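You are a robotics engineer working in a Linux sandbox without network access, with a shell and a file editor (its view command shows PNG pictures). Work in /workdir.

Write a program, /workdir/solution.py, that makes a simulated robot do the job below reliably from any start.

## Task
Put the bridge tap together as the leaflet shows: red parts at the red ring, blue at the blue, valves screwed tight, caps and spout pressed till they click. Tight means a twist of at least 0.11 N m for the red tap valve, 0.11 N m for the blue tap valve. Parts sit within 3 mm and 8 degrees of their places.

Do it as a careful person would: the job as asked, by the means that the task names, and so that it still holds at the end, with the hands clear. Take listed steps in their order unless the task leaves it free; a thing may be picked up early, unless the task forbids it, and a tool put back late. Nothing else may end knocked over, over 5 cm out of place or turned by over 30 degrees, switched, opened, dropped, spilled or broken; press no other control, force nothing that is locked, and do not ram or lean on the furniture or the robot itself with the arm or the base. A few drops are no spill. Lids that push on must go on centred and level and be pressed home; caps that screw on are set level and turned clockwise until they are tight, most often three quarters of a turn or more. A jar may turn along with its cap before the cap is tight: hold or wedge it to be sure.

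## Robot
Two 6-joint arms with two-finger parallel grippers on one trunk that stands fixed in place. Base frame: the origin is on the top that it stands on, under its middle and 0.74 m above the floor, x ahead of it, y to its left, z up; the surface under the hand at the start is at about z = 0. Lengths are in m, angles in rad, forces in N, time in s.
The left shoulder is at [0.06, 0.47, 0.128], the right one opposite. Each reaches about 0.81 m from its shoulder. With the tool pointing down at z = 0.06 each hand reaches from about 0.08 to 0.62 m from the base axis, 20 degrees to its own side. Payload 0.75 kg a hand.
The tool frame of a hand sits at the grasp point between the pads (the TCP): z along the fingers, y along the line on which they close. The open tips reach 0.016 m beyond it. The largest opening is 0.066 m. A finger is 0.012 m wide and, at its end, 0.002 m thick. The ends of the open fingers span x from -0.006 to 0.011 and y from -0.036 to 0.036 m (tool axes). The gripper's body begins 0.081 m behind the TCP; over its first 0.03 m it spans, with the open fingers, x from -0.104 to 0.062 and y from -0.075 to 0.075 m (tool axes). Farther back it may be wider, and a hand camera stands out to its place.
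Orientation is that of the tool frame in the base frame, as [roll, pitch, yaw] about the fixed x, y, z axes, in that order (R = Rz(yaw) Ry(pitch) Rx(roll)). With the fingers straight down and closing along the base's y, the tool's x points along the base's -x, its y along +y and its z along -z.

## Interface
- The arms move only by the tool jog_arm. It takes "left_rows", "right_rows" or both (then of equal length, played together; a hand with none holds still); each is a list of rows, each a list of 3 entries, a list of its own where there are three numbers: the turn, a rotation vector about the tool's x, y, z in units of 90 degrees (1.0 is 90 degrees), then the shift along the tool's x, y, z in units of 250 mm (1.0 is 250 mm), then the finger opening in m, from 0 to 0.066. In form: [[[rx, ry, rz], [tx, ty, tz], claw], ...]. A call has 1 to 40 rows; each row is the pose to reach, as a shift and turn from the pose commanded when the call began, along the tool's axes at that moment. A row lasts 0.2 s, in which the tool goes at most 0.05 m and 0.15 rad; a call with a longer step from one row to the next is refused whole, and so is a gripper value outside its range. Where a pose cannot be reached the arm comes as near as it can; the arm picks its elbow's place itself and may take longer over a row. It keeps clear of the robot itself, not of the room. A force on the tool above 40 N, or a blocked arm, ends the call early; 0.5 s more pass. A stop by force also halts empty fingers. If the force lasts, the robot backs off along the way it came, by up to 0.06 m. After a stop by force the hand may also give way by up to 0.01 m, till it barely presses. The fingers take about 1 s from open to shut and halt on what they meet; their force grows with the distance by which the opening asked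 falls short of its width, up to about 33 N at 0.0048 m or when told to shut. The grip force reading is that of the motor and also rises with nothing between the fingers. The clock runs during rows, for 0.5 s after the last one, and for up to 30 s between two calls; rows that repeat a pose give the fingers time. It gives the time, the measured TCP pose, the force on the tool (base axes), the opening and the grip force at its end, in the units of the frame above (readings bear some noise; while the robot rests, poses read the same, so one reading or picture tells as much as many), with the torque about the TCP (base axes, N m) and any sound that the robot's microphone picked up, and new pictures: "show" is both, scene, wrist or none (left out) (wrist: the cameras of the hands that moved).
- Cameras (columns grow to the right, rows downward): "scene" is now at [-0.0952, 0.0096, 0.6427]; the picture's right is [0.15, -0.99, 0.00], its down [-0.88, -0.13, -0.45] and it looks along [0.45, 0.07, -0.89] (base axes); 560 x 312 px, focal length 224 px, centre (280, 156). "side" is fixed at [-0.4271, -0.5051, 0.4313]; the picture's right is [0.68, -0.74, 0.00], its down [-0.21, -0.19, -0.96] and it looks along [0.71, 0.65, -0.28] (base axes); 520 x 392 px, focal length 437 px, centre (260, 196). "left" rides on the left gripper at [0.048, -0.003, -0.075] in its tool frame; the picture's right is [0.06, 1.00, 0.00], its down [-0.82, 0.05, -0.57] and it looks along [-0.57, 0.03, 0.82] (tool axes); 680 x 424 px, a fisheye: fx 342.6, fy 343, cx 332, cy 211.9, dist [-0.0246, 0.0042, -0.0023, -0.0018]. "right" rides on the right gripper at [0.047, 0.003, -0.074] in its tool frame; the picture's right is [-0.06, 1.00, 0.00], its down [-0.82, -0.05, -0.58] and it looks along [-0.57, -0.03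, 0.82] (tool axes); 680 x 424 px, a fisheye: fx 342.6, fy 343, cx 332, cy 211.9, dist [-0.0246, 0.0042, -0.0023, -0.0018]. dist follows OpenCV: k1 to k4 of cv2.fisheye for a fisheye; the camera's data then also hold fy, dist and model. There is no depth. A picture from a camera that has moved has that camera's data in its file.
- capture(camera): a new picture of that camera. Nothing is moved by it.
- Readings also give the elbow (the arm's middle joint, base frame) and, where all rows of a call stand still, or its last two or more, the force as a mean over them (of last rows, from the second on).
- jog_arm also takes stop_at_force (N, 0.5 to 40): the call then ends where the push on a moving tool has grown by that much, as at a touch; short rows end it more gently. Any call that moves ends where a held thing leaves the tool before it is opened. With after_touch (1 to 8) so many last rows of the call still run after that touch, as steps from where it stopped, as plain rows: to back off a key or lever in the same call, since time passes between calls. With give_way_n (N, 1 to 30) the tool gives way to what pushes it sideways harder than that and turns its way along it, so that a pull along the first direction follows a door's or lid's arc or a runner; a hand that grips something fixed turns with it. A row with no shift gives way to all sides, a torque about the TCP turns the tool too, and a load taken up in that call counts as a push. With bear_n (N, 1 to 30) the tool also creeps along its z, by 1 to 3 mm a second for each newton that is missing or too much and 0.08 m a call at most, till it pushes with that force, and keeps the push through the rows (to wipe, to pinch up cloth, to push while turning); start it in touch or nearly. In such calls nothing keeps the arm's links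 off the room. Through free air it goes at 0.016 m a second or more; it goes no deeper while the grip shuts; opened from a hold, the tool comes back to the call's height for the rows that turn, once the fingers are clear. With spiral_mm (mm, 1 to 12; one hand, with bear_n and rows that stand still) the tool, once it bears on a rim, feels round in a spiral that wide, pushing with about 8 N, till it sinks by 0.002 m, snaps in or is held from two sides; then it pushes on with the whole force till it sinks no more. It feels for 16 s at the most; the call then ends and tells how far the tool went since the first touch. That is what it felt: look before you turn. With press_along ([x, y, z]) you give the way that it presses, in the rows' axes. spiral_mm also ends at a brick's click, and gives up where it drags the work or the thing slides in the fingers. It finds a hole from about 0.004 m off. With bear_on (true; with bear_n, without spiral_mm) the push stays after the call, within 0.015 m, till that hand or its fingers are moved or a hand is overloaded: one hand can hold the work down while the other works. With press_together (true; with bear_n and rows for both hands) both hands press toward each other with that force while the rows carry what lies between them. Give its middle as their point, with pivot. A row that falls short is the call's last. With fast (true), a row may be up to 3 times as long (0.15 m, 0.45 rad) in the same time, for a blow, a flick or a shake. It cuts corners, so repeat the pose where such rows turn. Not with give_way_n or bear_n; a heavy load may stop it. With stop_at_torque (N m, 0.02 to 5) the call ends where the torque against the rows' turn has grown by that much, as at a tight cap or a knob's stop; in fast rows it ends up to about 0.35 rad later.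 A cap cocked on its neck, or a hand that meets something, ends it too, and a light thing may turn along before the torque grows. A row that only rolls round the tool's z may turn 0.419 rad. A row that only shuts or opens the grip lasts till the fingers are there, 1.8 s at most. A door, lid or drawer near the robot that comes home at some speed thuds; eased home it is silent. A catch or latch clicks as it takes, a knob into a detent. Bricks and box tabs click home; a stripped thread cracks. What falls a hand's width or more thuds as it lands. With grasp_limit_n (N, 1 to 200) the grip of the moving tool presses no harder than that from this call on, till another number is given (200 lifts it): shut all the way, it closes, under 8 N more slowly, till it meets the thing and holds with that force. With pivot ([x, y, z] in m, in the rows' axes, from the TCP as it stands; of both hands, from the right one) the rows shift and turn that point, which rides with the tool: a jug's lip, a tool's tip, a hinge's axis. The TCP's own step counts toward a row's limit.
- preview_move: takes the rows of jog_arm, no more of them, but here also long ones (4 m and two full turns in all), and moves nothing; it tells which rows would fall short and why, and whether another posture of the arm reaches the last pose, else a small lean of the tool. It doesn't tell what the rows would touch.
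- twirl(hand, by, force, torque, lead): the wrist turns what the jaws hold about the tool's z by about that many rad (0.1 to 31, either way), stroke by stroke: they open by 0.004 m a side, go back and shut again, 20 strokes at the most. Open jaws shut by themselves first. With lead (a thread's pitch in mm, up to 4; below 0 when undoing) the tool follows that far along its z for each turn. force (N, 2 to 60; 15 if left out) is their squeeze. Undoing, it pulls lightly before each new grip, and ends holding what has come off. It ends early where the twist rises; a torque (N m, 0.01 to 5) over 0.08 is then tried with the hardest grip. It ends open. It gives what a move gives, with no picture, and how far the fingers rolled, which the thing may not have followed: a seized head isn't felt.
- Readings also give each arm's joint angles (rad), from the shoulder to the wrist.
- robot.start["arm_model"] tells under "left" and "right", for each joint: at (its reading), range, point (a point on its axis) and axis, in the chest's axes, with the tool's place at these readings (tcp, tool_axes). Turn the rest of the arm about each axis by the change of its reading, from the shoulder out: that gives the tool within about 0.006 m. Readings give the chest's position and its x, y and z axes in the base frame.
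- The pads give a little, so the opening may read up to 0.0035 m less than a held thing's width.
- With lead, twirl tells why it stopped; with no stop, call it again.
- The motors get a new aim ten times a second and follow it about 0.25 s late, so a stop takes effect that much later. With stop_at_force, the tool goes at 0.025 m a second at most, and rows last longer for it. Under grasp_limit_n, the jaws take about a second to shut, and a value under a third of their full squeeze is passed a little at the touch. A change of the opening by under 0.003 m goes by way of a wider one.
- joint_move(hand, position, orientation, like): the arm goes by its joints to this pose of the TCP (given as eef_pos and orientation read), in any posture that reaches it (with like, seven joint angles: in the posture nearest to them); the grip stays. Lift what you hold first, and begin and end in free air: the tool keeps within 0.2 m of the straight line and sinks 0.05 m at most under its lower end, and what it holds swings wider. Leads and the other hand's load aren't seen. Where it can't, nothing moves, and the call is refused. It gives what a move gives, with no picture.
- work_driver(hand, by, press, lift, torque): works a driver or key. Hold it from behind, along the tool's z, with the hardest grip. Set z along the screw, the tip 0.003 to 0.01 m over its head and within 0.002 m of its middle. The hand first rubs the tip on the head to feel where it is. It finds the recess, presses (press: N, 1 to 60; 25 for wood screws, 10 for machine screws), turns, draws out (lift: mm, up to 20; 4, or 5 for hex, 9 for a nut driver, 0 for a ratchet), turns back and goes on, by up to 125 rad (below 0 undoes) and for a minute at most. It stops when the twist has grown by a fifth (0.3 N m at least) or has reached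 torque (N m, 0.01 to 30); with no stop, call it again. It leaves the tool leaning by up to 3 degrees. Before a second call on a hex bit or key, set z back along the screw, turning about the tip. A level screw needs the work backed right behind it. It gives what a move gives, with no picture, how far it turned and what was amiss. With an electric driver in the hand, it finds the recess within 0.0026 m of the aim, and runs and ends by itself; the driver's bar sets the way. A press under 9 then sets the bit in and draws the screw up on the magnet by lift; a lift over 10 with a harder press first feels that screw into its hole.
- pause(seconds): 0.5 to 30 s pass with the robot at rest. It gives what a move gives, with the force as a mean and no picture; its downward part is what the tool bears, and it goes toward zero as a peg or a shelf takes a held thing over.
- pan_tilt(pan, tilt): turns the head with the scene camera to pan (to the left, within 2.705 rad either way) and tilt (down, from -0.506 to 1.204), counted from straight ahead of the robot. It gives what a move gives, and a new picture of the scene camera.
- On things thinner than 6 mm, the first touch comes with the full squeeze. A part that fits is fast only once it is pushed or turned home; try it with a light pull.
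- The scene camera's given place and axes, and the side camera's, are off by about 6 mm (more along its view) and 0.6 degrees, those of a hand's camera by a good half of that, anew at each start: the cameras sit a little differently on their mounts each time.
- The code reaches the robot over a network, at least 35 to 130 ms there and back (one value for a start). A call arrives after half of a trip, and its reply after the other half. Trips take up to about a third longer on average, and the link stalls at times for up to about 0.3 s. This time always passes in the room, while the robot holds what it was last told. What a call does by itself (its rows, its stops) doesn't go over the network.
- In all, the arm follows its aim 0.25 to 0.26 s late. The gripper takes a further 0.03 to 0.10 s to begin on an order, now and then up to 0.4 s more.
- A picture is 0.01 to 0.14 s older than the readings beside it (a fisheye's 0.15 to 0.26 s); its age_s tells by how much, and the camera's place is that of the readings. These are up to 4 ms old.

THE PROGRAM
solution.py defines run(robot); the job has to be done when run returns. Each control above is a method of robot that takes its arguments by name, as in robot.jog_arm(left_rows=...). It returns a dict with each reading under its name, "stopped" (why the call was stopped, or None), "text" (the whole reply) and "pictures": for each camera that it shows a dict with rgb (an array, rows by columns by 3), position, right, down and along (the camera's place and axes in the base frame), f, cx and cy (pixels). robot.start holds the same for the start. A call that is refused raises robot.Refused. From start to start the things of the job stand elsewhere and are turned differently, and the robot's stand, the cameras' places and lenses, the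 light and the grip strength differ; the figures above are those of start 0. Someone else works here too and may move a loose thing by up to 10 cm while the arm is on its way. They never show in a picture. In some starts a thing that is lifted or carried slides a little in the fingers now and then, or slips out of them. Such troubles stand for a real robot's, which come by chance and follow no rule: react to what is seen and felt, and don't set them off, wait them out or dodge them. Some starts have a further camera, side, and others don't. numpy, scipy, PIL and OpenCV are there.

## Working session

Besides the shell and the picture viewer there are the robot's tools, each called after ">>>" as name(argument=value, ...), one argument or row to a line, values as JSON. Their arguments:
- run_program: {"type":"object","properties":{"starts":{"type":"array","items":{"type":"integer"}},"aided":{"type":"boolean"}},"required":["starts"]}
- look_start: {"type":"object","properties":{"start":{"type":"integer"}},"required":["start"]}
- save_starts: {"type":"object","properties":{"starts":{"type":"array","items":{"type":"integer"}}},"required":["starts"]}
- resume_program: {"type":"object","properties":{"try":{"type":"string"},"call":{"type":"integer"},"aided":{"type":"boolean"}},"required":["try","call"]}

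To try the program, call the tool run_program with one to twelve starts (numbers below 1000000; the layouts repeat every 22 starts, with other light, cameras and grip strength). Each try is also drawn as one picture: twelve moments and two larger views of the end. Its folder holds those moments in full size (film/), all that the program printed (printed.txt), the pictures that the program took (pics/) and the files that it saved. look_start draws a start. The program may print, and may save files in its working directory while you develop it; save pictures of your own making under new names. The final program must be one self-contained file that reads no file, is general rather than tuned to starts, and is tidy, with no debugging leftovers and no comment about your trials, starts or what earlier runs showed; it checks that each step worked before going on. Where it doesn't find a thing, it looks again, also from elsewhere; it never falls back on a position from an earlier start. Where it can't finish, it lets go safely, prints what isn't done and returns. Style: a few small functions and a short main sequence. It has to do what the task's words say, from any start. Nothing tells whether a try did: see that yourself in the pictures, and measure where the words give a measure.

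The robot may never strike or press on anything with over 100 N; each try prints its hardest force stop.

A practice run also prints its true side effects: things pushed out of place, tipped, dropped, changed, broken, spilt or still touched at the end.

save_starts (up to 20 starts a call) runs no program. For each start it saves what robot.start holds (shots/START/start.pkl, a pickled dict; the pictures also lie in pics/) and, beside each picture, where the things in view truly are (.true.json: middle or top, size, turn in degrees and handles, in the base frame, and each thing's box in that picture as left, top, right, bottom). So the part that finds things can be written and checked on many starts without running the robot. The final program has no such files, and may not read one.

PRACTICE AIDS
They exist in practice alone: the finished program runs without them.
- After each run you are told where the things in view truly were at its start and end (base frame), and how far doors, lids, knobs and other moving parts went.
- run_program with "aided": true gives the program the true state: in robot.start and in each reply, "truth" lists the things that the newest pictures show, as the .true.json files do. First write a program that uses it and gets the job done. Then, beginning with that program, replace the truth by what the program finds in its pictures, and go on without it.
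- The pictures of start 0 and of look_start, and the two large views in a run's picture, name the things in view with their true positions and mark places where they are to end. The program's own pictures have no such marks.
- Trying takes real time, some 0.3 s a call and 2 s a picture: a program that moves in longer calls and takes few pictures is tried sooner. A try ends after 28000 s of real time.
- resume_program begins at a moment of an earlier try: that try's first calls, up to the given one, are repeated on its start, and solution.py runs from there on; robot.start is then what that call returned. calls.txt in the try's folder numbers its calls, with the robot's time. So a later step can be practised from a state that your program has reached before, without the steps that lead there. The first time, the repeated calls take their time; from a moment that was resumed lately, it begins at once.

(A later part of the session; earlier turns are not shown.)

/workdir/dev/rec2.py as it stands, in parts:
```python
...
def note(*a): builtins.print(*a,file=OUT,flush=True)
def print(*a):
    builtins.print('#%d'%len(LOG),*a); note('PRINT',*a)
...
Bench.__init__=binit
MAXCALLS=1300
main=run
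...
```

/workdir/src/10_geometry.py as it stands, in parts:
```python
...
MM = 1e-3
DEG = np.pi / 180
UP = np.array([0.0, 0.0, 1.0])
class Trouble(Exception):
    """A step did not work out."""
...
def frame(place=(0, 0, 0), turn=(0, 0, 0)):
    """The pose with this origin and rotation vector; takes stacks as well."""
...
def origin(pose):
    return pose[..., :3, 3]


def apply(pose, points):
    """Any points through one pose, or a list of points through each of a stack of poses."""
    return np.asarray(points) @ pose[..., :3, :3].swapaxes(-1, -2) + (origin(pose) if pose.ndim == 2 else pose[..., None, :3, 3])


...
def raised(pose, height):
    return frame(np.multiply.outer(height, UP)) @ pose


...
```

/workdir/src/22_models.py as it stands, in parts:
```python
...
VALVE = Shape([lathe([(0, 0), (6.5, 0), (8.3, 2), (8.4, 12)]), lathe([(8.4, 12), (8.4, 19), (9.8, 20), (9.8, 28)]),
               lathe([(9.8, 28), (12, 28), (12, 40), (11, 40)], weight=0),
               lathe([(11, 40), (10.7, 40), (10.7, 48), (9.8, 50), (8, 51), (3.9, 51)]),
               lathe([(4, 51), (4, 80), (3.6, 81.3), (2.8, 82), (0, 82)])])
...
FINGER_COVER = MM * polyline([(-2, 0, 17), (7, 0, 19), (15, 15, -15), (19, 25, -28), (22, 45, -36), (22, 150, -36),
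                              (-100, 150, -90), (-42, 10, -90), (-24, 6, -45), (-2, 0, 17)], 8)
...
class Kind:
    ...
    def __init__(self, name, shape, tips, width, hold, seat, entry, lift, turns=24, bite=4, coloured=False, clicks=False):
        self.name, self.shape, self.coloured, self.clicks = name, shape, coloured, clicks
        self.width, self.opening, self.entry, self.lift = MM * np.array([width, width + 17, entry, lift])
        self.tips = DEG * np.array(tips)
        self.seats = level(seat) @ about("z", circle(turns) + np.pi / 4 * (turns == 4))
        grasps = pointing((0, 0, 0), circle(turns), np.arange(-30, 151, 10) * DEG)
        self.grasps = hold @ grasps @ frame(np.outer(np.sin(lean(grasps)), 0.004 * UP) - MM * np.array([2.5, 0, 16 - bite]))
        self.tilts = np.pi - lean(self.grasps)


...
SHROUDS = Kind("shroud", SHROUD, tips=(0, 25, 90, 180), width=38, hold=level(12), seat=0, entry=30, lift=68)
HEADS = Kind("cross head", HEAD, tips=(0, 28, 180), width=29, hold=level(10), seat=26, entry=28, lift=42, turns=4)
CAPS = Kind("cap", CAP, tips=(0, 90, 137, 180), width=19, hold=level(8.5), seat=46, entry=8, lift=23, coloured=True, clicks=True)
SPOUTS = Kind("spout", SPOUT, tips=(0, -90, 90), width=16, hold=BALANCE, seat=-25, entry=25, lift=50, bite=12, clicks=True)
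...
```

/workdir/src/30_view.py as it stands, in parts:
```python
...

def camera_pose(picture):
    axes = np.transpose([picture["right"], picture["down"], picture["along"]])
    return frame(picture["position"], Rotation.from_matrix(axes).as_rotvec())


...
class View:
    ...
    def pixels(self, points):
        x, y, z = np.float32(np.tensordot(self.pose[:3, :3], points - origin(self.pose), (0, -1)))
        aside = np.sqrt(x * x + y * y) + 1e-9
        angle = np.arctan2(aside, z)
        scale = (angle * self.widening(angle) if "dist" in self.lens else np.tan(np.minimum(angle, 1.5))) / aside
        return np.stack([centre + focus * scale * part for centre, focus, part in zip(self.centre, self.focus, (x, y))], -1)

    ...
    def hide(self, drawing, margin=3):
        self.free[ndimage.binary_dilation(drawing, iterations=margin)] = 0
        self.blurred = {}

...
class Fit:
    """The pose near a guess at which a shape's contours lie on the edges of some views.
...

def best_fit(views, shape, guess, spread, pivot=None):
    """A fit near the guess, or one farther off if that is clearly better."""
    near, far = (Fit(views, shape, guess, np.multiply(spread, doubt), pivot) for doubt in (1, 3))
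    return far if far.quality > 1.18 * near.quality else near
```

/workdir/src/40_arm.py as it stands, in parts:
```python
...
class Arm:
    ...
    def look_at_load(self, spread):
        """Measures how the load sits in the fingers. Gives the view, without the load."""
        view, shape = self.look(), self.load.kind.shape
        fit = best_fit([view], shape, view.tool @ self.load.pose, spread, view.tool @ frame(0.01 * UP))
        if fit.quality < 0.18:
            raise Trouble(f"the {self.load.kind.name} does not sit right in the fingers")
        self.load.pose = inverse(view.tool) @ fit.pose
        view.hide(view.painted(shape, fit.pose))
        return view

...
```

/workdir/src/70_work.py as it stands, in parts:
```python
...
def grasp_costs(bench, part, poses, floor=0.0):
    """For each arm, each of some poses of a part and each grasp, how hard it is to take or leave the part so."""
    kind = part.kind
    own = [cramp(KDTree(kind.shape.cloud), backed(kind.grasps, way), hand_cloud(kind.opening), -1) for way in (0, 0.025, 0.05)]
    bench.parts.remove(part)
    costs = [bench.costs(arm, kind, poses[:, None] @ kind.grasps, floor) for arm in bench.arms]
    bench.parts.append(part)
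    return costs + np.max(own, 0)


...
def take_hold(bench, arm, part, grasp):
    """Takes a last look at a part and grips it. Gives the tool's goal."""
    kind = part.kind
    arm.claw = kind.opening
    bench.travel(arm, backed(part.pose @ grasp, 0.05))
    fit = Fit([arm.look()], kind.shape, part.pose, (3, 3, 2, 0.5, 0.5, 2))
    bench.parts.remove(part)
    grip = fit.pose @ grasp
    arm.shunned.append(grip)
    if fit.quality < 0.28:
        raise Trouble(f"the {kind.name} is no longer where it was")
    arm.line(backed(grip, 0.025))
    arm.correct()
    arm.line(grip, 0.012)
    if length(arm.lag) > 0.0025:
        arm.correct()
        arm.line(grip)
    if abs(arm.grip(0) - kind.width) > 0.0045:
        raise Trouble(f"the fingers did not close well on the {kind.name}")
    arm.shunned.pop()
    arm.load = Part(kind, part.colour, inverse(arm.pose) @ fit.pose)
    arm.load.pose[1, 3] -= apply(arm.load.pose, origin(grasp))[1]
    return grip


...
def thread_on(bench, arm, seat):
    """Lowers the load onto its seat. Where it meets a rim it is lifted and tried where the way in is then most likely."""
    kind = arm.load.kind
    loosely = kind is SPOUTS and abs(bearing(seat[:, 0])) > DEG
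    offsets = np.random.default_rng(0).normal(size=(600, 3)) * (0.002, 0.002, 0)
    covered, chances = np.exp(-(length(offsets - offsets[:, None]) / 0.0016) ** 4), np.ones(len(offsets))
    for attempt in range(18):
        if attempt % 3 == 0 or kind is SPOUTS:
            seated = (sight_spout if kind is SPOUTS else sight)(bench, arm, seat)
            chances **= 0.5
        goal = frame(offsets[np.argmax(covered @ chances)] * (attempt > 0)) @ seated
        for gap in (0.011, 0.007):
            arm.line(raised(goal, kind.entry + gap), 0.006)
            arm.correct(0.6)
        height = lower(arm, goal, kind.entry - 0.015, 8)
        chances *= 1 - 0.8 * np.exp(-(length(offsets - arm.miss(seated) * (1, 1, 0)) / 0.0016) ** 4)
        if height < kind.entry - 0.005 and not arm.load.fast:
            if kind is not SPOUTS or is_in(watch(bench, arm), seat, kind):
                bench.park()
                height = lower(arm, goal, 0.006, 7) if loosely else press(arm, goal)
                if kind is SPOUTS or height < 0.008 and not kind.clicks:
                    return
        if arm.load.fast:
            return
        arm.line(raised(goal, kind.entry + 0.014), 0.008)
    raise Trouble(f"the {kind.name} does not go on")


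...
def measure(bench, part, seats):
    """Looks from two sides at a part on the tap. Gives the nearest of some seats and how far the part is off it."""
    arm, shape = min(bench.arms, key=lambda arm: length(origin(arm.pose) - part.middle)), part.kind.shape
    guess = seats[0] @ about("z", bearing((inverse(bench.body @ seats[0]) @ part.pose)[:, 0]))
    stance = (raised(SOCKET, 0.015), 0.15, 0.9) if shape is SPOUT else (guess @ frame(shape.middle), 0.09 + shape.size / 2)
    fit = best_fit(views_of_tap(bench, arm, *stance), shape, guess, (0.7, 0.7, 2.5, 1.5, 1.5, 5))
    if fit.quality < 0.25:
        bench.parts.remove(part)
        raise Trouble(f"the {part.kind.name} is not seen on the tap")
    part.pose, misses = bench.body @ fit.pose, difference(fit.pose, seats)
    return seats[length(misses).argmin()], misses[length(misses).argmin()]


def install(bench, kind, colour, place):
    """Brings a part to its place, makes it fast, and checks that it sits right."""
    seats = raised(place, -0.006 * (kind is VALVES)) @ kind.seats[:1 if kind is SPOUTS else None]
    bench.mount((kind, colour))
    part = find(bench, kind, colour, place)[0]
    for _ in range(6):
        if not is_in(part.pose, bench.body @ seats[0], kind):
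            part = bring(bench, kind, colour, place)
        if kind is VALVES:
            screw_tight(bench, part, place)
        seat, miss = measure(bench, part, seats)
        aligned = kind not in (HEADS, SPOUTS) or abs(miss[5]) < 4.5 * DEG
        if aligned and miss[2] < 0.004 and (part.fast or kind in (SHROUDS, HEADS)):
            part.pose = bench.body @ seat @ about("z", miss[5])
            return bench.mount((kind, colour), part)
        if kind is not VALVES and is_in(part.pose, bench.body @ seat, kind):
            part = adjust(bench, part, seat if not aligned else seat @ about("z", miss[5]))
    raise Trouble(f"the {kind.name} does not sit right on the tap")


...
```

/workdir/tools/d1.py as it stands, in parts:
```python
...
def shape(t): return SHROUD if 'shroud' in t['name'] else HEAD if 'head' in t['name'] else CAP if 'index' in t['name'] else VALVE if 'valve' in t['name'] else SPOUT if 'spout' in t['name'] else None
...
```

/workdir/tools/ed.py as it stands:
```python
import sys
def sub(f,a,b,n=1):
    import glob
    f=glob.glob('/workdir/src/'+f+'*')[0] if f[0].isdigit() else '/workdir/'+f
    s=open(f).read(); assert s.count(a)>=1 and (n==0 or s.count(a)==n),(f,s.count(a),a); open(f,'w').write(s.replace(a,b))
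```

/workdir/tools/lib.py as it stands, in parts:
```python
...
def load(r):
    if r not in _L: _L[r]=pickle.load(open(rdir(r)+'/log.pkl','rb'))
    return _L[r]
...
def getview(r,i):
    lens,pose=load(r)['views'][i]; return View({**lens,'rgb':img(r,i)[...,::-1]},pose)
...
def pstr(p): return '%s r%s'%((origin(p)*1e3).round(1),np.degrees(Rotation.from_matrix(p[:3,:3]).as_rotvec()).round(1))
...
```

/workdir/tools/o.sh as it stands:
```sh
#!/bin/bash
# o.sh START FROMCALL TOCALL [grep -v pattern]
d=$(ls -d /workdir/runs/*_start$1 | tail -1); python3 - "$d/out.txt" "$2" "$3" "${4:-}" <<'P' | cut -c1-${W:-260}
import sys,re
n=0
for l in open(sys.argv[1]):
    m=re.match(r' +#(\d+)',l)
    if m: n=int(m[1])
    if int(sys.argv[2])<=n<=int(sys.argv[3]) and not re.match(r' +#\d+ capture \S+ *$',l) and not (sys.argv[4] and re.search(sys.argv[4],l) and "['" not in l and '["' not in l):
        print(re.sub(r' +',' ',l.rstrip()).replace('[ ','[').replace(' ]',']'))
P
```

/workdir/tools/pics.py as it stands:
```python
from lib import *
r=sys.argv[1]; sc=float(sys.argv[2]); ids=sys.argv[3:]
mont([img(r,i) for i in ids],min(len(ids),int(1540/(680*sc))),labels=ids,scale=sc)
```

```bash
cd /workdir; W=200 tools/o.sh 85 48 112 'views_of_tap|RECOG'
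```

```text
 #48 t147 l 11 [433.5 280.8 131.2] lag [-1. -0.4 -0.1] F [-0.4 0. 4.3] Tz 0.02 w66.0
 #50 t152 l 15 [481.9 314.8 131.9] lag [0.7 -0.3 0.5] F [-11.1 3.2 -3.4] Tz 0.12 w66.0
== examine
 #52 t159 l 17 [55.5 326.1 131.9] lag [-0.7 -0.6 0.6] F [-1.8 -6.5 1.2] Tz -0.07 w66.0
 #54 t164 l 21 [143.4 340.1 132.5] lag [0.8 -0.2 1.2] F [-4.4 3.1 -4.4] Tz 0.08 w66.0
== examine
 #56 t173 l 21 [310.1 387.3 132.1] lag [-0.2 -0.2 0.8] F [-4.1 1.1 0.4] Tz 0.0 w66.0
 #58 t178 l 18 [386.8 411.7 131.8] lag [1.1 -0.4 0.5] F [-9.1 0.3 -2.3] Tz 0.06 w66.0
== examine
 #60 t187 l 18 [448.2 399.1 130.9] lag [-1.1 0.8 -0.5] F [11.7 -1.9 0.8] Tz -0.02 w66.0
 #62 t192 l 16 [511.7 429.4 131.7] lag [0.5 -0.4 0.4] F [-12.8 -1. -2.3] Tz 0.08 w66.0
== examine
 #64 t197 l 16 [406.3 395.7 163.5] lag [-0.1 0.1 0.2] F [11. -0.3 1.8] Tz -0.02 w66.0
 #66 t202 l 18 [453.7 331.1 163.1] lag [0.6 -0.3 -0.2] F [-10.2 6.2 -4.3] Tz -0.09 w66.0
== examine
 #68 t210 l 16 [445.4 437.8 131.4] lag [-0.4 0.6 0.] F [10.3 -1.1 -0.9] Tz 0.0 w66.0
 #70 t215 l 16 [496. 487.3 131.8] lag [1. 1. 0.4] F [-12.1 -2.8 -3.3] Tz 0.1 w66.0
== examine
 #72 t223 l 16 [212.6 473.1 131.] lag [-0.4 0.3 -0.3] F [3.5 2.2 4.] Tz 0.02 w66.0
 #74 t228 l 18 [277.9 425.3 132.2] lag [0.7 -0.8 0.9] F [-6.6 2.2 -3.6] Tz -0.04 w66.0
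 PLAN cost 2.2 left False cpu 2
== take_hold left valve [442.6 264.3 6.8] lean 0.2@-63 yaw 1.0 grasp z49 az-60 tilt10
 #76 t241 l 26 [439.6 271.5 105.3] lag [1.1 0.6 0.7] F [-8.6 4.3 -1.6] Tz 0.04 w39.1
 fit take_hold VALVE L22 q0.48 [442.8 265.1 6.7] lean 0.6@-67 yaw 1.0 chg [0.2 0.8 -0.] [0.4 0.1 0.] TRUE d[-6. 4.6 -2.3] yaw 158.0 tilt 0 z 0.009
 #78 t242 l 5 [440.8 269.1 80.7] lag [-0.4 1.4 0.8] F [2. 0.6 4.7] Tz -0.04 w39.1
 #79 t244 l 6 [443.7 265.2 56.3] lag [0.5 1. 1.] F [2.3 -0.3 4.6] Tz -0.07 w39.1
 #80 t246 l 1 [443.7 264.4 55.5] lag [0.5 0.2 0.2] F [0.2 0.4 6.4] Tz -0.08 w21.1
 #81 t248 l 10 [444.7 263.6 96.9] lag [1.6 -0.7 -0.3] F [3.2 -1.6 -7.] Tz 0.05 w6.5
 fit look_at_load VALVE L23 q0.25 [443.6 266.7 49.4] lean 1.5@-99 yaw 0.9 chg [1.4 -0.5 -1.9] [-0.7 1.1 0.3] TRUE d[-6.5 3.5 31.3] yaw 152.0 tilt 0 z 0.018
 fit look_at_load VALVE L23 q0.25 [445.7 268.8 41.3] lean 14.2@148 yaw 1.2 chg [12.7 -1.3 5.] [-6. -12.7 1.7] TRUE d[-12.7 12. 22.1] yaw 152.0 tilt 0 z 0.018
== thread_on
 #83 t253 l 17 [314.9 7.3 164.6] lag [1.7 -3.5 11.2] F [-1.5 3.6 9.6] Tz -0.03 w6.5
 fit look_at_load VALVE L24 q0.28 [314.4 8.2 116.1] lean 2.5@130 yaw -2.0 chg [0.5 -0.2 1.] [-0.5 -0.8 0.1] TRUE d[-2.7 2.5 30.] yaw 149.0 tilt 1 z 0.086
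 fit look_at_load VALVE L24 q0.31 [315.2 6.2 108.5] lean 18.8@118 yaw -0.7 chg [10.6 0.1 7.4] [0.2 -17.2 0.3] TRUE d[-6.9 10.8 20.3] yaw 149.0 tilt 1 z 0.086
 fit see_body tap L24 q0.53 [239.6 65. 0.2] lean 0.2@91 yaw -32.1 chg [-1.7 0. 0.3] [-0.2 -0. -0.1]
 fit see_body tap L24 q0.48 [239.6 65.1 0.3] lean 0.2@94 yaw -32.1 chg [-0.1 0.1 0.2] [-0. -0. 0.]
 #85 t255 l 4 [304.7 23.8 162.2] lag [-0.2 0.1 -0.4] F [8.6 -16.8 0.5] Tz 0.04 w6.5
 #86 t257 l 6 [304.7 24.6 146.] lag [-0.4 1. 0.] F [1. -2.2 4.3] Tz -0.02 w6.5
 #87 t258 l 4 [304.8 24.4 142.3] lag [-0.3 0.9 0.4] F [0. -0.9 6.8] Tz 0.04 w6.5
 #88 t260 l 4 [305.1 23. 141.9] lag [0.2 -0.8 3.] F [2.1 -2.2 10.9] Tz -0.01 w6.5
 #89 t261 l 5 [305.7 23.4 148.5] lag [0.7 -0.1 -0.4] F [0.2 0.2 -7.2] Tz 0.02 w6.5
 #90 t263 l 4 [304.7 24.3 146.3] lag [0.1 -0.7 0.4] F [9.7 -17. 0.7] Tz -0.03 w6.5
 #91 t264 l 4 [304.7 24.8 142.6] lag [0.3 -0.3 0.7] F [3.7 -6.9 1.9] Tz 0.02 w6.5
 #92 t266 l 5 [304.7 24.7 142.4] lag [0.4 -0.6 3.4] F [1.4 -4.2 11.1] Tz 0.0 w6.5
 #93 t267 l 5 [305.7 25.2 150.] lag [1.3 0.1 1.] F [-2. 0.7 -6.1] Tz -0.01 w6.5
 #94 t269 l 4 [305.1 25.4 147.3] lag [2.3 1.3 1.4] F [5.5 -6.5 3.8] Tz -0.03 w6.5
 #95 t270 l 4 [305.3 25.4 142.6] lag [2.6 1.4 0.7] F [3.1 -5.5 11.4] Tz 0.01 w6.5
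 #96 t272 l 4 [305.4 25.4 142.5] lag [2.8 1. 3.5] F [3.3 -4.3 15.3] Tz -0.03 w6.5
 #97 t273 l 5 [304.9 25.1 149.1] lag [2.4 1.2 0.1] F [0.2 3.2 -6.1] Tz 0.02 w6.5
 #98 t275 l 4 [314.4 10.7 152.5] lag [0.1 1.5 -1.9] F [-8. 15.1 -4.9] Tz 0.02 w6.5
 fit look_at_load VALVE L25 q0.18 [312.3 14.5 104.] lean 0.5@-41 yaw -2.0 chg [0.6 0.4 0.1] [0.3 0.3 -0.] TRUE d[0.6 -1.8 30.] yaw 162.0 tilt 17 z 0.071
 fit look_at_load VALVE L25 q0.31 [311.2 18.6 94.7] lean 12.4@137 yaw -0.9 chg [14.4 -1.2 7.1] [-3.7 -11.9 0.5] TRUE d[-7.2 8.5 19.7] yaw 162.0 tilt 17 z 0.071
 fit see_body tap L25 q0.57 [240.6 66.9 0.] lean 0.1@102 yaw -31.4 chg [-0.3 2.5 0.1] [-0.1 -0. 0.6]
 fit see_body tap L25 q0.55 [240.7 66.9 -0.1] lean 0.1@120 yaw -31.4 chg [-0. 0. -0.1] [0. -0. 0.]
 #100 t277 l 6 [318.5 11.6 158.] lag [2.2 -1.4 -1.2] F [-9.9 15.6 -6.2] Tz 0.05 w6.5
 #101 t279 l 5 [317.3 14.5 152.7] lag [2.3 1.4 0.6] F [13.9 -22.4 3.9] Tz -0.06 w6.5
 #102 t280 l 4 [317.3 14.8 149.6] lag [2.4 1.7 1.5] F [13.7 -20.7 3.7] Tz -0.06 w6.5
 #103 t282 l 4 [317.1 15.1 149.] lag [2.3 1.7 3.8] F [12.5 -18.4 7.1] Tz -0.07 w6.5
 #104 t283 l 5 [316.9 15.3 148.8] lag [2.2 1.7 6.6] F [8. -12.4 5.6] Tz -0.06 w6.5
 #105 t285 l 4 [316.8 15.3 148.4] lag [2.3 1.6 9.1] F [9.4 -13.4 9.] Tz -0.1 w6.5
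 #106 t286 l 6 [316.5 13. 155.4] lag [2. -0.6 0.1] F [-3.3 8.8 -1.8] Tz -0.01 w6.5
 #107 t288 l 4 [316.8 13.5 150.6] lag [2.1 1. -1.5] F [-1.4 4.3 1.7] Tz 0.01 w6.5
 #108 t289 l 4 [317.1 13.5 148.8] lag [2.3 1.1 0.8] F [10.3 -13.5 8.6] Tz 0.02 w6.5
 #109 t291 l 4 [316.8 14.5 148.8] lag [2.2 1.5 3.6] F [9.5 -12.2 10.8] Tz -0.06 w6.5
 #110 t292 l 5 [316.7 14.1 149.] lag [1.8 2. -5.9] F [-6.5 13.7 -6.1] Tz 0.01 w6.5
 #111 t294 l 4 [316.4 14.5 148.8] lag [1.4 2.4 -3.1] F [10.8 -14.6 8.5] Tz -0.09 w6.5
 #112 t295 l 4 [316.4 14.5 148.7] lag [1.4 2.1 0.8] F [12.8 -15.6 7.8] Tz -0.06 w6.5
```

```bash
cd /workdir; for s in 81 82 75; do grep -A8 "take_hold .* cross head" runs/027_start$s/out.txt | grep "take_hold\| 1  \[" | sed 's/  */ /g' | cut -c1-190 | head -24; done
```

```text
== take_hold left cross head [174.5 310.5 12. ] lean 0.0@-69 yaw 50.2 grasp z22 az-90 tilt0
 fit take_hold HEAD L48 q0.47 [179.1 309.8 11.1] lean 0.1@-171 yaw 50.1 chg [ 2.5 -3.9 -0.9] [-0.1 -0.1 -0.1] TRUE d[-0.9 1.8 2.1] yaw 3.0 tilt 0 z 0.009
 #326 t775 l 1 [180.6 307.9 32.8] lag [-0.4 -0.3 -0.4] F [-0.8 2.3 6. ] Tz 0.0 w23.5 
== take_hold left cross head [179.9 307.3 12. ] lean 0.0@-149 yaw 50.8 grasp z22 az-180 tilt0
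 fit take_hold HEAD L51 q0.42 [177.7 307.6 10.7] lean 0.1@132 yaw 49.6 chg [-1.1 1.8 -1.3] [-0.1 0. -1.2] TRUE d[-2.3 1.6 1.7] yaw 3.0 tilt 0 z 0.009
 #339 t816 l 1 [176.2 304.8 33.4] lag [ 0.1 -0.9 0.7] F [ 2. -1.5 4.1] Tz 0.02 w23.3 
== take_hold left cross head [179.2 306. 12.2] lean 0.0@163 yaw 49.4 grasp z22 az0 tilt0
 fit take_hold HEAD L54 q0.48 [179.5 307. 10.8] lean 0.1@167 yaw 50.0 chg [ 1. 0.4 -1.4] [-0.1 -0. 0.6] TRUE d[-0.5 3. 1.8] yaw 3.0 tilt 0 z 0.009
 #352 t859 l 1 [180.8 308.1 32.6] lag [-0.3 -0.8 -0.3] F [-2.7 0.9 5.1] Tz 0.05 w23.5 
== take_hold left cross head [203.6 507.4 11.4] lean 0.0@-167 yaw -0.9 grasp z21 az0 tilt10
 fit take_hold HEAD L57 q0.44 [203.8 507.1 10.1] lean 0.2@-164 yaw 1.6 chg [ 0.2 -0.3 -1.3] [ 0. -0.2 2.5] TRUE d[-6.2 3.1 1.1] yaw 134.0 tilt 0 z 0.009
 #365 t898 l 1 [208.2 507.7 30.7] lag [ 0.1 0.5 -0.2] F [0.1 0.1 6. ] Tz 0.02 w25.4 
== take_hold left cross head [181.6 303. 12.6] lean 0.0@-130 yaw 49.7 grasp z22 az-90 tilt10
 fit take_hold HEAD L63 q0.43 [181.2 302.6 12.3] lean 0.1@145 yaw 49.5 chg [-0.5 0. -0.3] [-0.1 -0. -0.3] TRUE d[0.2 0.6 3.3] yaw 2.0 tilt 0 z 0.009
 #438 t1016 l 1 [181.7 303. 33.6] lag [ 0.2 0.7 -0.3] F [ 1.3 -0.7 5.1] Tz 0.02 w23.5 
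== take_hold left cross head [181.5 302.9 12. ] lean 0.0@147 yaw 139.7 grasp z22 az0 tilt0
 fit take_hold HEAD L66 q0.49 [180.4 304.1 10.4] lean 0.0@143 yaw 139.4 chg [ 1.7 -0.2 -1.6] [-0. 0. -0.3] TRUE d[-1.6 3.1 1.4] yaw 3.0 tilt 0 z 0.009
 #451 t1052 l 1 [178.6 306.1 31.9] lag [ 0.1 0.4 -0.6] F [ 1.8 -4.1 8.8] Tz -0.07 w23.9 
== take_hold left cross head [182.6 301.9 11.6] lean 0.0@-153 yaw 49.5 grasp z22 az-180 tilt10
 fit take_hold HEAD L69 q0.41 [181.1 303.1 10.1] lean 0.1@103 yaw 47.8 chg [-0.1 1.9 -1.4] [-0.1 0.1 -1.6] TRUE d[-0.9 2.1 1.1] yaw 3.0 tilt 0 z 0.009
 #464 t1097 l 1 [180.9 302.6 31.3] lag [ 0.1 -0.2 -0.4] F [-1. 2.2 7.1] Tz 0.02 w24.6 
== take_hold left cross head [ 58.9 278.7 7.7] lean 0.0@60 yaw 72.4 grasp z22 az90 tilt10
 fit take_hold HEAD L67 q0.38 [ 56.9 282.2 5.5] lean 0.2@64 yaw 70.8 chg [ 2.7 3. -2.2] [ 0. 0.2 -1.6] TRUE d[-6.1 3.3 5.5] yaw 27.0 tilt 0 z 0.0
 #405 t998 l 1 [ 56.8 281.6 27.9] lag [ 0.3 -0.8 0.8] F [ 1.5 -4.9 8.4] Tz -0.16 w23.2 
== take_hold left cross head [ 58.4 278.3 6.5] lean 0.0@88 yaw 71.9 grasp z22 az-90 tilt10
 fit take_hold HEAD L70 q0.37 [ 58.8 278.7 5.1] lean 0.2@-166 yaw 71.4 chg [ 0.5 -0.3 -1.4] [-0.2 -0.1 -0.5] TRUE d[-4.3 2.7 5.1] yaw 26.0 tilt 0 z 0.0
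 #423 t1054 l 1 [ 59.9 278.8 27. ] lag [0.8 0.3 0.3] F [ 0.5 -0.6 5.7] Tz 0.03 w23.2 
== take_hold left cross head [475.3 276.9 7.1] lean 36.3@5 yaw -2.8 grasp z21 az0 tilt20
 fit take_hold HEAD L73 q0.41 [472. 275.6 7. ] lean 36.4@5 yaw -2.6 chg [-2.5 -1.4 -2.1] [0.1 0.1 0.1] TRUE d[-8.1 9.1 1.1] yaw -130.0 tilt 33 z -0.016
 #436 t1097 l 1 [483.3 276.9 22.6] lag [-0.1 0.2 -1.9] F [ 5.3 -1.7 6.7] Tz -0.15 w24.0 
== take_hold left cross head [ 59.6 277.7 6.7] lean 0.0@45 yaw 70.0 grasp z22 az0 tilt10
 fit take_hold HEAD L76 q0.41 [ 58. 279.1 5.7] lean 0.1@-140 yaw 70.3 chg [ 0.8 1.9 -1. ] [-0.1 -0.1 0.3] TRUE d[-6. 4. 5.7] yaw 26.0 tilt 0 z 0.0
 #449 t1137 l 1 [ 58.5 279.6 27.8] lag [0.4 0.1 0.5] F [-0.1 -0.9 6.2] Tz 0.03 w23.2 
== take_hold left cross head [ 58.4 276.3 6.7] lean 0.0@45 yaw 68.9 grasp z22 az90 tilt10
 fit take_hold HEAD L79 q0.40 [ 56.6 277.4 4.5] lean 0.1@-89 yaw 69.6 chg [ 0.4 2.2 -2.2] [ 0. -0.1 0.7] TRUE d[-6.4 3.4 4.5] yaw 25.0 tilt 0 z 0.0
 #467 t1186 l 1 [ 56.3 277.2 26.3] lag [ 0.2 -0.4 0.2] F [0.7 0. 6.9] Tz -0.01 w23.2 
== take_hold left cross head [ 58.7 273.9 6.7] lean 0.0@50 yaw 67.7 grasp z22 az-180 tilt10
 fit take_hold HEAD L82 q0.40 [ 57.9 273.7 4.5] lean 0.1@22 yaw 71.0 chg [-0.5 0.6 -2.2] [0.1 0.1 3.3] TRUE d[-5.1 2.7 4.5] yaw 24.0 tilt 0 z 0.0
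 #480 t1229 l 1 [ 58. 273.5 26.1] lag [0.2 0.3 0. ] F [0.5 1.3 3.1] Tz 0.07 w23.6 
== take_hold left cross head [ 59.3 272.3 6.6] lean 0.0@51 yaw 70.9 grasp z22 az-90 tilt10
 fit take_hold HEAD L85 q0.38 [ 59.2 272.8 4.9] lean 0.1@162 yaw 69.6 chg [ 0.4 0.3 -1.7] [-0.1 -0. -1.3] TRUE d[-4.8 2.8 4.9] yaw 26.0 tilt 0 z 0.0
 #493 t1270 l 1 [ 60.7 271.6 26.1] lag [ 1.2 -1. -0.3] F [-0.8 -4.7 4. ] Tz 0.02 w23.6 
== take_hold left cross head [ 60. 269.4 6.7] lean 0.0@37 yaw 67.2 grasp z22 az-180 tilt10
 fit take_hold HEAD L88 q0.39 [ 59.1 269.5 4.4] lean 0.1@9 yaw 70.2 chg [-0.2 0.9 -2.3] [0.1 0.1 3. ] TRUE d[-5.8 2.5 4.4] yaw 23.0 tilt 0 z 0.0
 #511 t1318 l 1 [ 59.1 269.5 25.5] lag [ 0.1 0.4 -0.4] F [ 1.4 -0.2 7.1] Tz -0.13 w23.6 
== take_hold left cross head [193.7 184.8 7.8] lean 0.0@162 yaw 2.5 grasp z22 az-90 tilt10
 fit take_hold HEAD L39 q0.38 [193.3 184.7 8. ] lean 0.1@101 yaw 0.6 chg [-0.3 -0. 0.2] [-0.1 -0. -1.9] TRUE d[-4.7 0.8 -1. ] yaw 138.0 tilt 0 z 0.009
 #280 t693 l 1 [193.1 183.2 29.9] lag [-0.3 -1.1 0.3] F [ 1.1 -2.3 2.6] Tz -0.05 w24.7 
== take_hold left cross head [271.1 396. 7.4] lean 0.0@-78 yaw 8.9 grasp z22 az0 tilt10
 fit take_hold HEAD L44 q0.35 [271.8 395.9 7. ] lean 0.1@153 yaw 9.0 chg [ 0.7 -0.1 -0.3] [-0.1 -0.1 0.1] TRUE d[-5.2 -0. -2. ] yaw 54.0 tilt 0 z 0.009
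 #310 t745 l 1 [272.9 396.6 28.7] lag [0.6 0.6 0.1] F [ 2.9 -1.7 2.5] Tz 0.05 w25.2 
```

```bash
cd /workdir/tools; cat > q1.py <<'E'
import re,glob,sys,numpy as np,collections
S=collections.defaultdict(lambda:([],[]))
for f in sorted(sum((glob.glob('/workdir/runs/%s*/out.txt'%p) for p in sys.argv[1:]),[])):
    last=None
    for l in open(f):
        m=re.match(r' +fit (\w+) (\w+) ((?:[LR]\d+ )+)q([\d.]+) .*?(?:TRUE d\[(.*?)\].*)?$',l)
        if not m or (m[1],m[3])==last: continue
        last=(m[1],m[3]); d=np.linalg.norm(np.array(m[5].split(),float)) if m[5] else (0 if m[2] in('tap','BODY','BOARD','SPOUT_ON_STAND') else 99)
        S[m[1],m[2]][int(d>15)].append(float(m[4]))
for k,(a,b) in sorted(S.items()):
    if k[0]!='confirm': print(*k,len(a),np.percentile(a,[0,5,50,100]).round(2) if a else '','FALSE',len(b),np.percentile(b,[0,50,95,100]).round(2) if b else '')
E
python3 q1.py 02[3-9]; grep -h -A1 " 1  \[" ../runs/023*/out.txt | head -0; for s in 44 45 47 64; do grep -A9 "pick .* cross head" ../runs/023_start$s/out.txt | grep " 1  \[" | grep -o "w[0-9.]*" | tr '\n' ' '; done; W=170 ./o.sh 82 335 356 'views_of_tap|RECOG'
```

```text
find_mount tap 16 [0.79 0.79 0.84 0.89] FALSE 0 
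look_at_load CAP 25 [0.65 0.7  0.85 0.91] FALSE 0 
look_at_load HEAD 26 [0.36 0.38 0.44 0.5 ] FALSE 0 
look_at_load SHROUD 28 [0.45 0.48 0.64 0.73] FALSE 0 
look_at_load SPOUT 11 [0.16 0.22 0.38 0.46] FALSE 12 [0.15 0.26 0.32 0.32]
look_at_load VALVE 29 [0.47 0.49 0.6  0.66] FALSE 6 [0.18 0.26 0.33 0.35]
measure CAP 4 [0.39 0.4  0.48 0.56] FALSE 0 
measure HEAD 10 [0.35 0.36 0.39 0.42] FALSE 0 
measure SHROUD 6 [0.44 0.44 0.47 0.5 ] FALSE 0 
measure SPOUT 6 [0.41 0.42 0.45 0.48] FALSE 1 [0.23 0.23 0.23 0.23]
measure VALVE 6 [0.41 0.41 0.42 0.47] FALSE 27 [0.16 0.18 0.2  0.2 ]
measure_body BODY 29 [0.55 0.56 0.62 0.68] FALSE 3 [0.61 0.64 0.67 0.67]
measure_body tap 32 [0.55 0.56 0.62 0.68] FALSE 0 
measure_fixture BOARD 8 [0.54 0.55 0.58 0.63] FALSE 0 
measure_fixture SPOUT_ON_STAND 11 [0.2  0.2  0.41 0.49] FALSE 0 
measure_stand SPOUT 8 [0.37 0.38 0.43 0.49] FALSE 3 [0.11 0.18 0.22 0.22]
pick CAP 8 [0.55 0.55 0.65 0.79] FALSE 0 
pick HEAD 10 [0.37 0.37 0.4  0.47] FALSE 0 
pick SHROUD 8 [0.44 0.44 0.48 0.55] FALSE 0 
pick SPOUT 7 [0.32 0.32 0.43 0.53] FALSE 1 [0.19 0.19 0.19 0.19]
pick VALVE 8 [0.51 0.51 0.55 0.59] FALSE 0 
see_body BODY 8 [0.55 0.56 0.58 0.64] FALSE 0 
see_body tap 167 [0.3  0.38 0.56 0.71] FALSE 0 
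take_hold CAP 4 [0.61 0.62 0.71 0.83] FALSE 0 
take_hold HEAD 17 [0.35 0.37 0.41 0.49] FALSE 0 
take_hold SHROUD 7 [0.39 0.41 0.48 0.55] FALSE 0 
take_hold SPOUT 7 [0.4  0.41 0.51 0.58] FALSE 0 
take_hold VALVE 7 [0.43 0.43 0.48 0.59] FALSE 0 
views_of_tap tap 208 [0.33 0.37 0.43 0.66] FALSE 0 
watch SPOUT 24 [0.35 0.38 0.45 0.5 ] FALSE 20 [0.19 0.24 0.27 0.28]
w23.9 w23.5 w23.5 w23.8 w24.2 w23.1 w23.1 w24.3 w27.2 w24.7  #335 t852 l 5 [305.2 -42.8 126.7] lag [-0.7 -0.2 -1.1] F [1. -3. 4.8] Tz -0.04 w36.0
 #336 t854 l 5 [305.2 -42.7 125.1] lag [-0.6 -0.1 0.3] F [2.1 -3.7 4.3] Tz -0.05 w36.0
 #337 t855 l 4 [305.5 -42.6 124.2] lag [-0.3 0. 0.4] F [1.1 -3.1 4.9] Tz -0.04 w36.0
 #338 t857 l 5 [305.3 -42.9 119.9] lag [-0.6 -0.3 0.1] F [0.2 -3.2 5.1] Tz 0.0 w36.0
 #339 t859 l 5 [305.4 -43.3 116.3] lag [-0.5 -0.7 0.5] F [1.1 -2.3 4.8] Tz -0.08 w36.0
 #340 t860 l 5 [305.3 -42.4 109.3] lag [-0.6 0.2 -2.5] F [3.6 -6.7 4.5] Tz -0.03 w36.0
 #341 t862 l 5 [305.3 -43. 109.] lag [-0.5 -0.5 1.2] F [1.3 -4.6 9.3] Tz -0.09 w36.0
 #342 t863 l 5 [305.5 -44.4 108.6] lag [-0.2 -2. 4.9] F [3.7 -7.5 12.5] Tz -0.04 w35.2
 #343 t864 l 1 [305.3 -43.5 104.9] lag [-0.5 -1.1 1.1] F [-0.9 -1.4 4.7] Tz 0.05 w51.2
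 #344 t866 l 8 [296.6 -27.2 151.2] lag [-1.9 -0.7 -0.2] F [4.9 -9.7 -2.8] Tz 0.01 w51.2
== measure
 #345 t869 l 5 [288.8 0.8 200.1] lag [-2.6 -0.5 0.3] F [-0.4 -0.3 -7.6] Tz 0.05 w66.0
 #347 t872 l 11 [235.1 -21.9 187.7] lag [-4.3 -0.7 2.5] F [2.7 -16.5 2.9] Tz 0.03 w66.0
 fit measure SHROUD L57 L58 q0.50 [74.9 -0.7 88.4] lean 0.4@-65 yaw -14.9 chg [0. -0.7 2.2] [0.3 0.2 -0.] TRUE d[-0.3 0.1 2.4] yaw -30.0 tilt 0 z 0.086
 fit measure SHROUD L57 L58 q0.51 [74.8 -0.9 88.4] lean 0.3@5 yaw -17.6 chg [0. -0.9 2.2] [-0.1 0.3 -2.8] TRUE d[-0.4 -0. 2.4] yaw -30.0 tilt 0 z 0.086
== install red shroud @348
 PLAN cost 1.4 left False cpu 2
== take_hold left shroud [157.9 262.9 8.4] lean 15.7@-177 yaw -180.0 grasp z24 az30 tilt10
 #349 t880 l 21 [143.8 265.7 82.] lag [-1.2 -0.4 1.5] F [1.8 -8.5 1.] Tz 0.0 w55.2
 fit take_hold SHROUD L59 q0.47 [154.8 262.1 7.1] lean 16.0@-178 yaw 180.0 chg [3.4 0.8 -0.4] [0.1 0.3 -0.] TRUE d[-5.9 0.1 1.6] yaw 174.0 tilt 15 z 0.0
 #351 t882 l 5 [143. 262.7 55.3] lag [-1.7 -0.8 0.9] F [-0.3 -2. 5.9] Tz 0.1 w55.2
 #352 t884 l 6 [147.3 261.3 30.1] lag [-0.6 -0.3 0.4] F [0.2 -1.9 5.9] Tz 0.07 w55.2
 #353 t885 l 1 [147.6 261.9 29.3] lag [-0.3 0.3 -0.4] F [-1.5 0.8 6.8] Tz -0.07 w35.2
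 #354 t888 l 13 [149.4 259.7 79.5] lag [1.6 -2.1 -18.2] F [0. -0.9 4.5] Tz -0.03 w0.0 ['stopped in row 10 (left hand): the held thing left the tool; the commanded pose is
PRINT Trouble: the shroud has left the fingers.
== recover
 #355 t889 l 1 [149.8 259.1 80.9] lag [0.4 -0.6 1.4] F [0.7 -1. -5.8] Tz -0.04 w16.0
 #356 t891 l 8 [143.8 263.8 130.1] lag [0.7 0.2 -0.2] F [0.3 -0.6 -7.5] Tz -0.07 w16.0
== survey
```

```bash
cd /workdir/tools; grep -n -i "nan" ../runs/027_start85/out.txt | head -3; grep "^==\|PRINT\|RECOG" ../runs/027_start85/out.txt | cut -c1-150 | sed 's/  */ /g' | uniq -c | sed -n 1,48p; grep -m4 "fit measure VALVE" ../runs/027_start85/out.txt | cut -c1-120
```

```text
      1 == install blue valve @6
      1 == survey 
      1 == examine 
      1  RECOG R8 R9 grey h74 None |SPOUT 96 q0.20 e22 |SPOUT 3 q0.21 e14 |SHROUD 177 q0.16 e13 |SPOUT 84 q0.18 e11
      1 == examine 
      1  RECOG R10 R11 blue h10 cap [ 480.1 -208.2 12.9] lean 138.6@-111 yaw 66.8 q0.46 TRUE d[ 0.2 5.1 -2. ] yaw -58.0 tilt 137 z -0.006 |CAP 138 q0.46 
      1 == examine 
      1  RECOG R12 R13 red h14 cap [ 263.8 -135.7 8. ] lean 0.0@-81 yaw 0.0 q0.57 TRUE d[-2.2 3.2 -1.3] yaw 151.0 tilt 0 z 0.009 |CAP 1 q0.58 e4225 |CAP
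      1 == examine 
      1  RECOG L8 L9 blue h50 valve [442.6 264.3 6.8] lean 0.2@-63 yaw 1.0 q0.56 TRUE d[-6.2 4.1 -2.2] yaw 158.0 tilt 0 z 0.009 |VALVE 0 q0.56 e10234 |VA
      1 == examine 
      1  RECOG L10 L11 grey h14 cross head [ 86.7 319.6 1.4] lean 0.0@154 yaw 68.4 q0.38 TRUE d[-7.3 -1.4 1.4] yaw 112.0 tilt 0 z 0.0 |HEAD 2 q0.38 e356 
      1 == examine 
      1  RECOG L12 L13 grey h28 shroud [338.5 381.7 8.8] lean 0.0@-93 yaw -0.1 q0.41 TRUE d[-7.4 4.6 -0.2] yaw 76.0 tilt 0 z 0.009 |SHROUD 1 q0.41 e1341 
      2 == examine 
      1  RECOG L16 L17 red h50 valve [455.9 382. 6.5] lean 0.8@-136 yaw 0.3 q0.42 TRUE d[-6.5 6.5 -2.5] yaw 104.0 tilt 0 z 0.009 |VALVE 0 q0.42 e4706 |V
      1 == examine 
      1  RECOG L18 L19 grey h24 shroud [475.6 454.3 5.8] lean 19.5@-1 yaw 0.5 q0.47 TRUE d[-10. 6.1 0.1] yaw -55.0 tilt 18 z -0.002 |SHROUD 19 q0.47 
      1 == examine 
      1  RECOG L20 L21 grey h18 cross head [241.9 479.8 8.3] lean 0.0@32 yaw -3.1 q0.45 TRUE d[-9.1 2.8 -0.7] yaw 130.0 tilt 0 z 0.009 |HEAD 0 q0.45 e868
      1 == take_hold left valve [442.6 264.3 6.8] lean 0.2@-63 yaw 1.0 grasp z49 az-60 tilt10
      1 == thread_on 
      1 == screw_tight 
      1 == measure 
      1 == screw_tight 
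      1 == measure 
      1 == screw_tight 
      1 == measure 
      1 == screw_tight 
      1 == measure 
      1 == screw_tight 
      1 == measure 
      1 == screw_tight 
      1 == measure 
      1 PRINT Trouble: the valve does not sit right on the tap.
      1 == recover 
      1 == survey 
      1 == examine 
      1  RECOG R14 R15 grey h76 None |SPOUT 2 q0.18 e24 |SPOUT 4 q0.19 e19 |SHROUD 24 q0.17 e11 |SPOUT 87 q0.17 e11
      1 == examine 
      1  RECOG L59 L60 blue h14 valve [391.3 111.8 11. ] lean 89.9@141 yaw 150.9 q0.57 TRUE d[-4.6 2.5 0. ] yaw -130.0 tilt 90 z -0.005 |VALVE 89 q0.57 e
      1 == install blue valve @329
      1 == screw_tight 
      1 == measure 
      1 == screw_tight 
      1 == measure 
      1 == screw_tight 
      1 == measure 
   fit measure VALVE L32 L33 q0.18 [75.   0.6 51.3] lean 1.4@83 yaw 30.4 chg [ 0.3  0.5 -6.9] [-1.1  0.8 -0.1] TRUE d[ -
   fit measure VALVE L32 L33 q0.27 [76.2  0.9 45.9] lean 2.6@-114 yaw 30.9 chg [  1.5   0.1 -12.3] [ 1.5 -2.1  0.4] TRUE
   fit measure VALVE L37 L38 q0.19 [75.   0.6 51.1] lean 1.8@63 yaw 31.0 chg [ 0.3  0.5 -7.1] [-0.9  1.5  0.1] TRUE d[ -
   fit measure VALVE L37 L38 q0.28 [76.7  1.3 46.1] lean 3.3@-122 yaw 31.4 chg [  2.1   0.3 -12.1] [ 1.5 -3.   0.5] TRUE
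```

```bash
cd /workdir/tools; export OMP_NUM_THREADS=1; python3 - <<'E'
from ed import sub
sub('22','tips=(0, 28, 180), width=29','tips=(0, 28, 180), width=25')
sub('22','np.array([width, width + 17, entry, lift])','np.array([width, width + 18, entry, lift])')
s=open('../src/30_view.py').read(); a=s.index('def best_fit')
open('../src/30_view.py','w').write(s[:a]+'''def best_fit(views, shape, guess, spread, pivot=None, slide=0.0):
    """A fit near the guess, or one farther off if that is clearly better; after a poor one it looks lower by up to slide."""
    near = Fit(views, shape, guess, spread, pivot)
    guesses = raised(guess, -np.arange(0, slide * (near.quality < 0.42) + MM, 0.01))
    far = max((Fit(views, shape, guess, np.multiply(spread, 3), pivot) for guess in guesses), key=lambda fit: fit.quality)
    return far if far.quality > 1.18 * near.quality else near
''')
sub('30','''def camera_pose(''','''SEEN = 0.3  # the least quality of a fit that shows a part to be there


def camera_pose(''')
sub('40','''view.tool @ frame(0.01 * UP))
        if fit.quality < 0.18:''','''view.tool @ frame(0.01 * UP), shape.size / 2)
        if fit.quality < SEEN:''')
sub('70','''    if fit.quality < 0.28:
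        raise Trouble("the spout''','''    if fit.quality < SEEN:
        raise Trouble("the spout''')
sub('70','''    if fit.quality < 0.25:
        bench.parts.remove(part)''','''    if fit.quality < SEEN or origin(fit.pose - guess)[2] < -0.006:
        bench.parts.remove(part)''')
sub('70','''        if attempt % 3 == 0 or kind is SPOUTS:
            seated = (sight_spout if kind is SPOUTS else sight)(bench, arm, seat)
            chances **= 0.5
''','''        seated = (sight_spout if kind is SPOUTS else sight)(bench, arm, seat)
''')
sub('70',"        chances *= 1 - 0.8 * np.exp(","        chances = chances ** 0.85 * (1 - 0.7 * np.exp(")
sub('70',"(1, 1, 0)) / 0.0016) ** 4)","(1, 1, 0)) / 0.0016) ** 4))")
sub('70','''    raise Trouble(f"the {kind.name} does not sit right on the tap")''','''    bench.parts.remove(part)
    raise Trouble(f"the {kind.name} does not sit right on the tap")''')
sub('dev/rec2.py',"MAXCALLS=1300","import warnings\nwarnings.showwarning=lambda m,*a,**k:note('WARN',m,[f.name for f in traceback.extract_stack()][-9:])\nMAXCALLS=1300")
E
cat > s7.py <<'E'
from lib import *
r='027_start85'; L=load(r)
for i in ('L23','L24','L25'):
    f=[f for f in L['fits'] if i in f['ids']][0]; v=getview(r,i); v.pose=f['cams'][0]; tool=f['pivot']@frame(-.01*UP)
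    for side in (1,-1): v.hide(cv2.fillPoly(np.zeros(v.free.shape,np.uint8),[v.pixels(apply(tool,(FINGER_COVER+(0,.0032,0))*(1,side,1))).astype(np.int32)],1))
    g=best_fit([v],VALVE,f['guess'],f['spread']/np.repeat([MM,DEG],3),f['pivot'],.041); print(pstr(f['guess']),pstr(g.pose),g.quality)
E
python3 s7.py; python3 pics.py 027_start85 0.7 L23 L24 L25
```

```text
[444.9 264.6  47.6] r[ 0.2 -0.2  1.1] [443.2 266.8  13.9] r[2.2 1.7 0.9] 0.5583254679542942
[314.2   8.3 117.2] r[-1.4 -0.8 -2. ] [316.5   4.2  80.8] r[-4.2 -2.1 -2. ] 0.518418874109127
[312.6  13.7 104.1] r[ 0.2 -0.  -1.9] [307.4  22.7  72.6] r[ 6.6  4.4 -2.3] 0.5700140241565845
```

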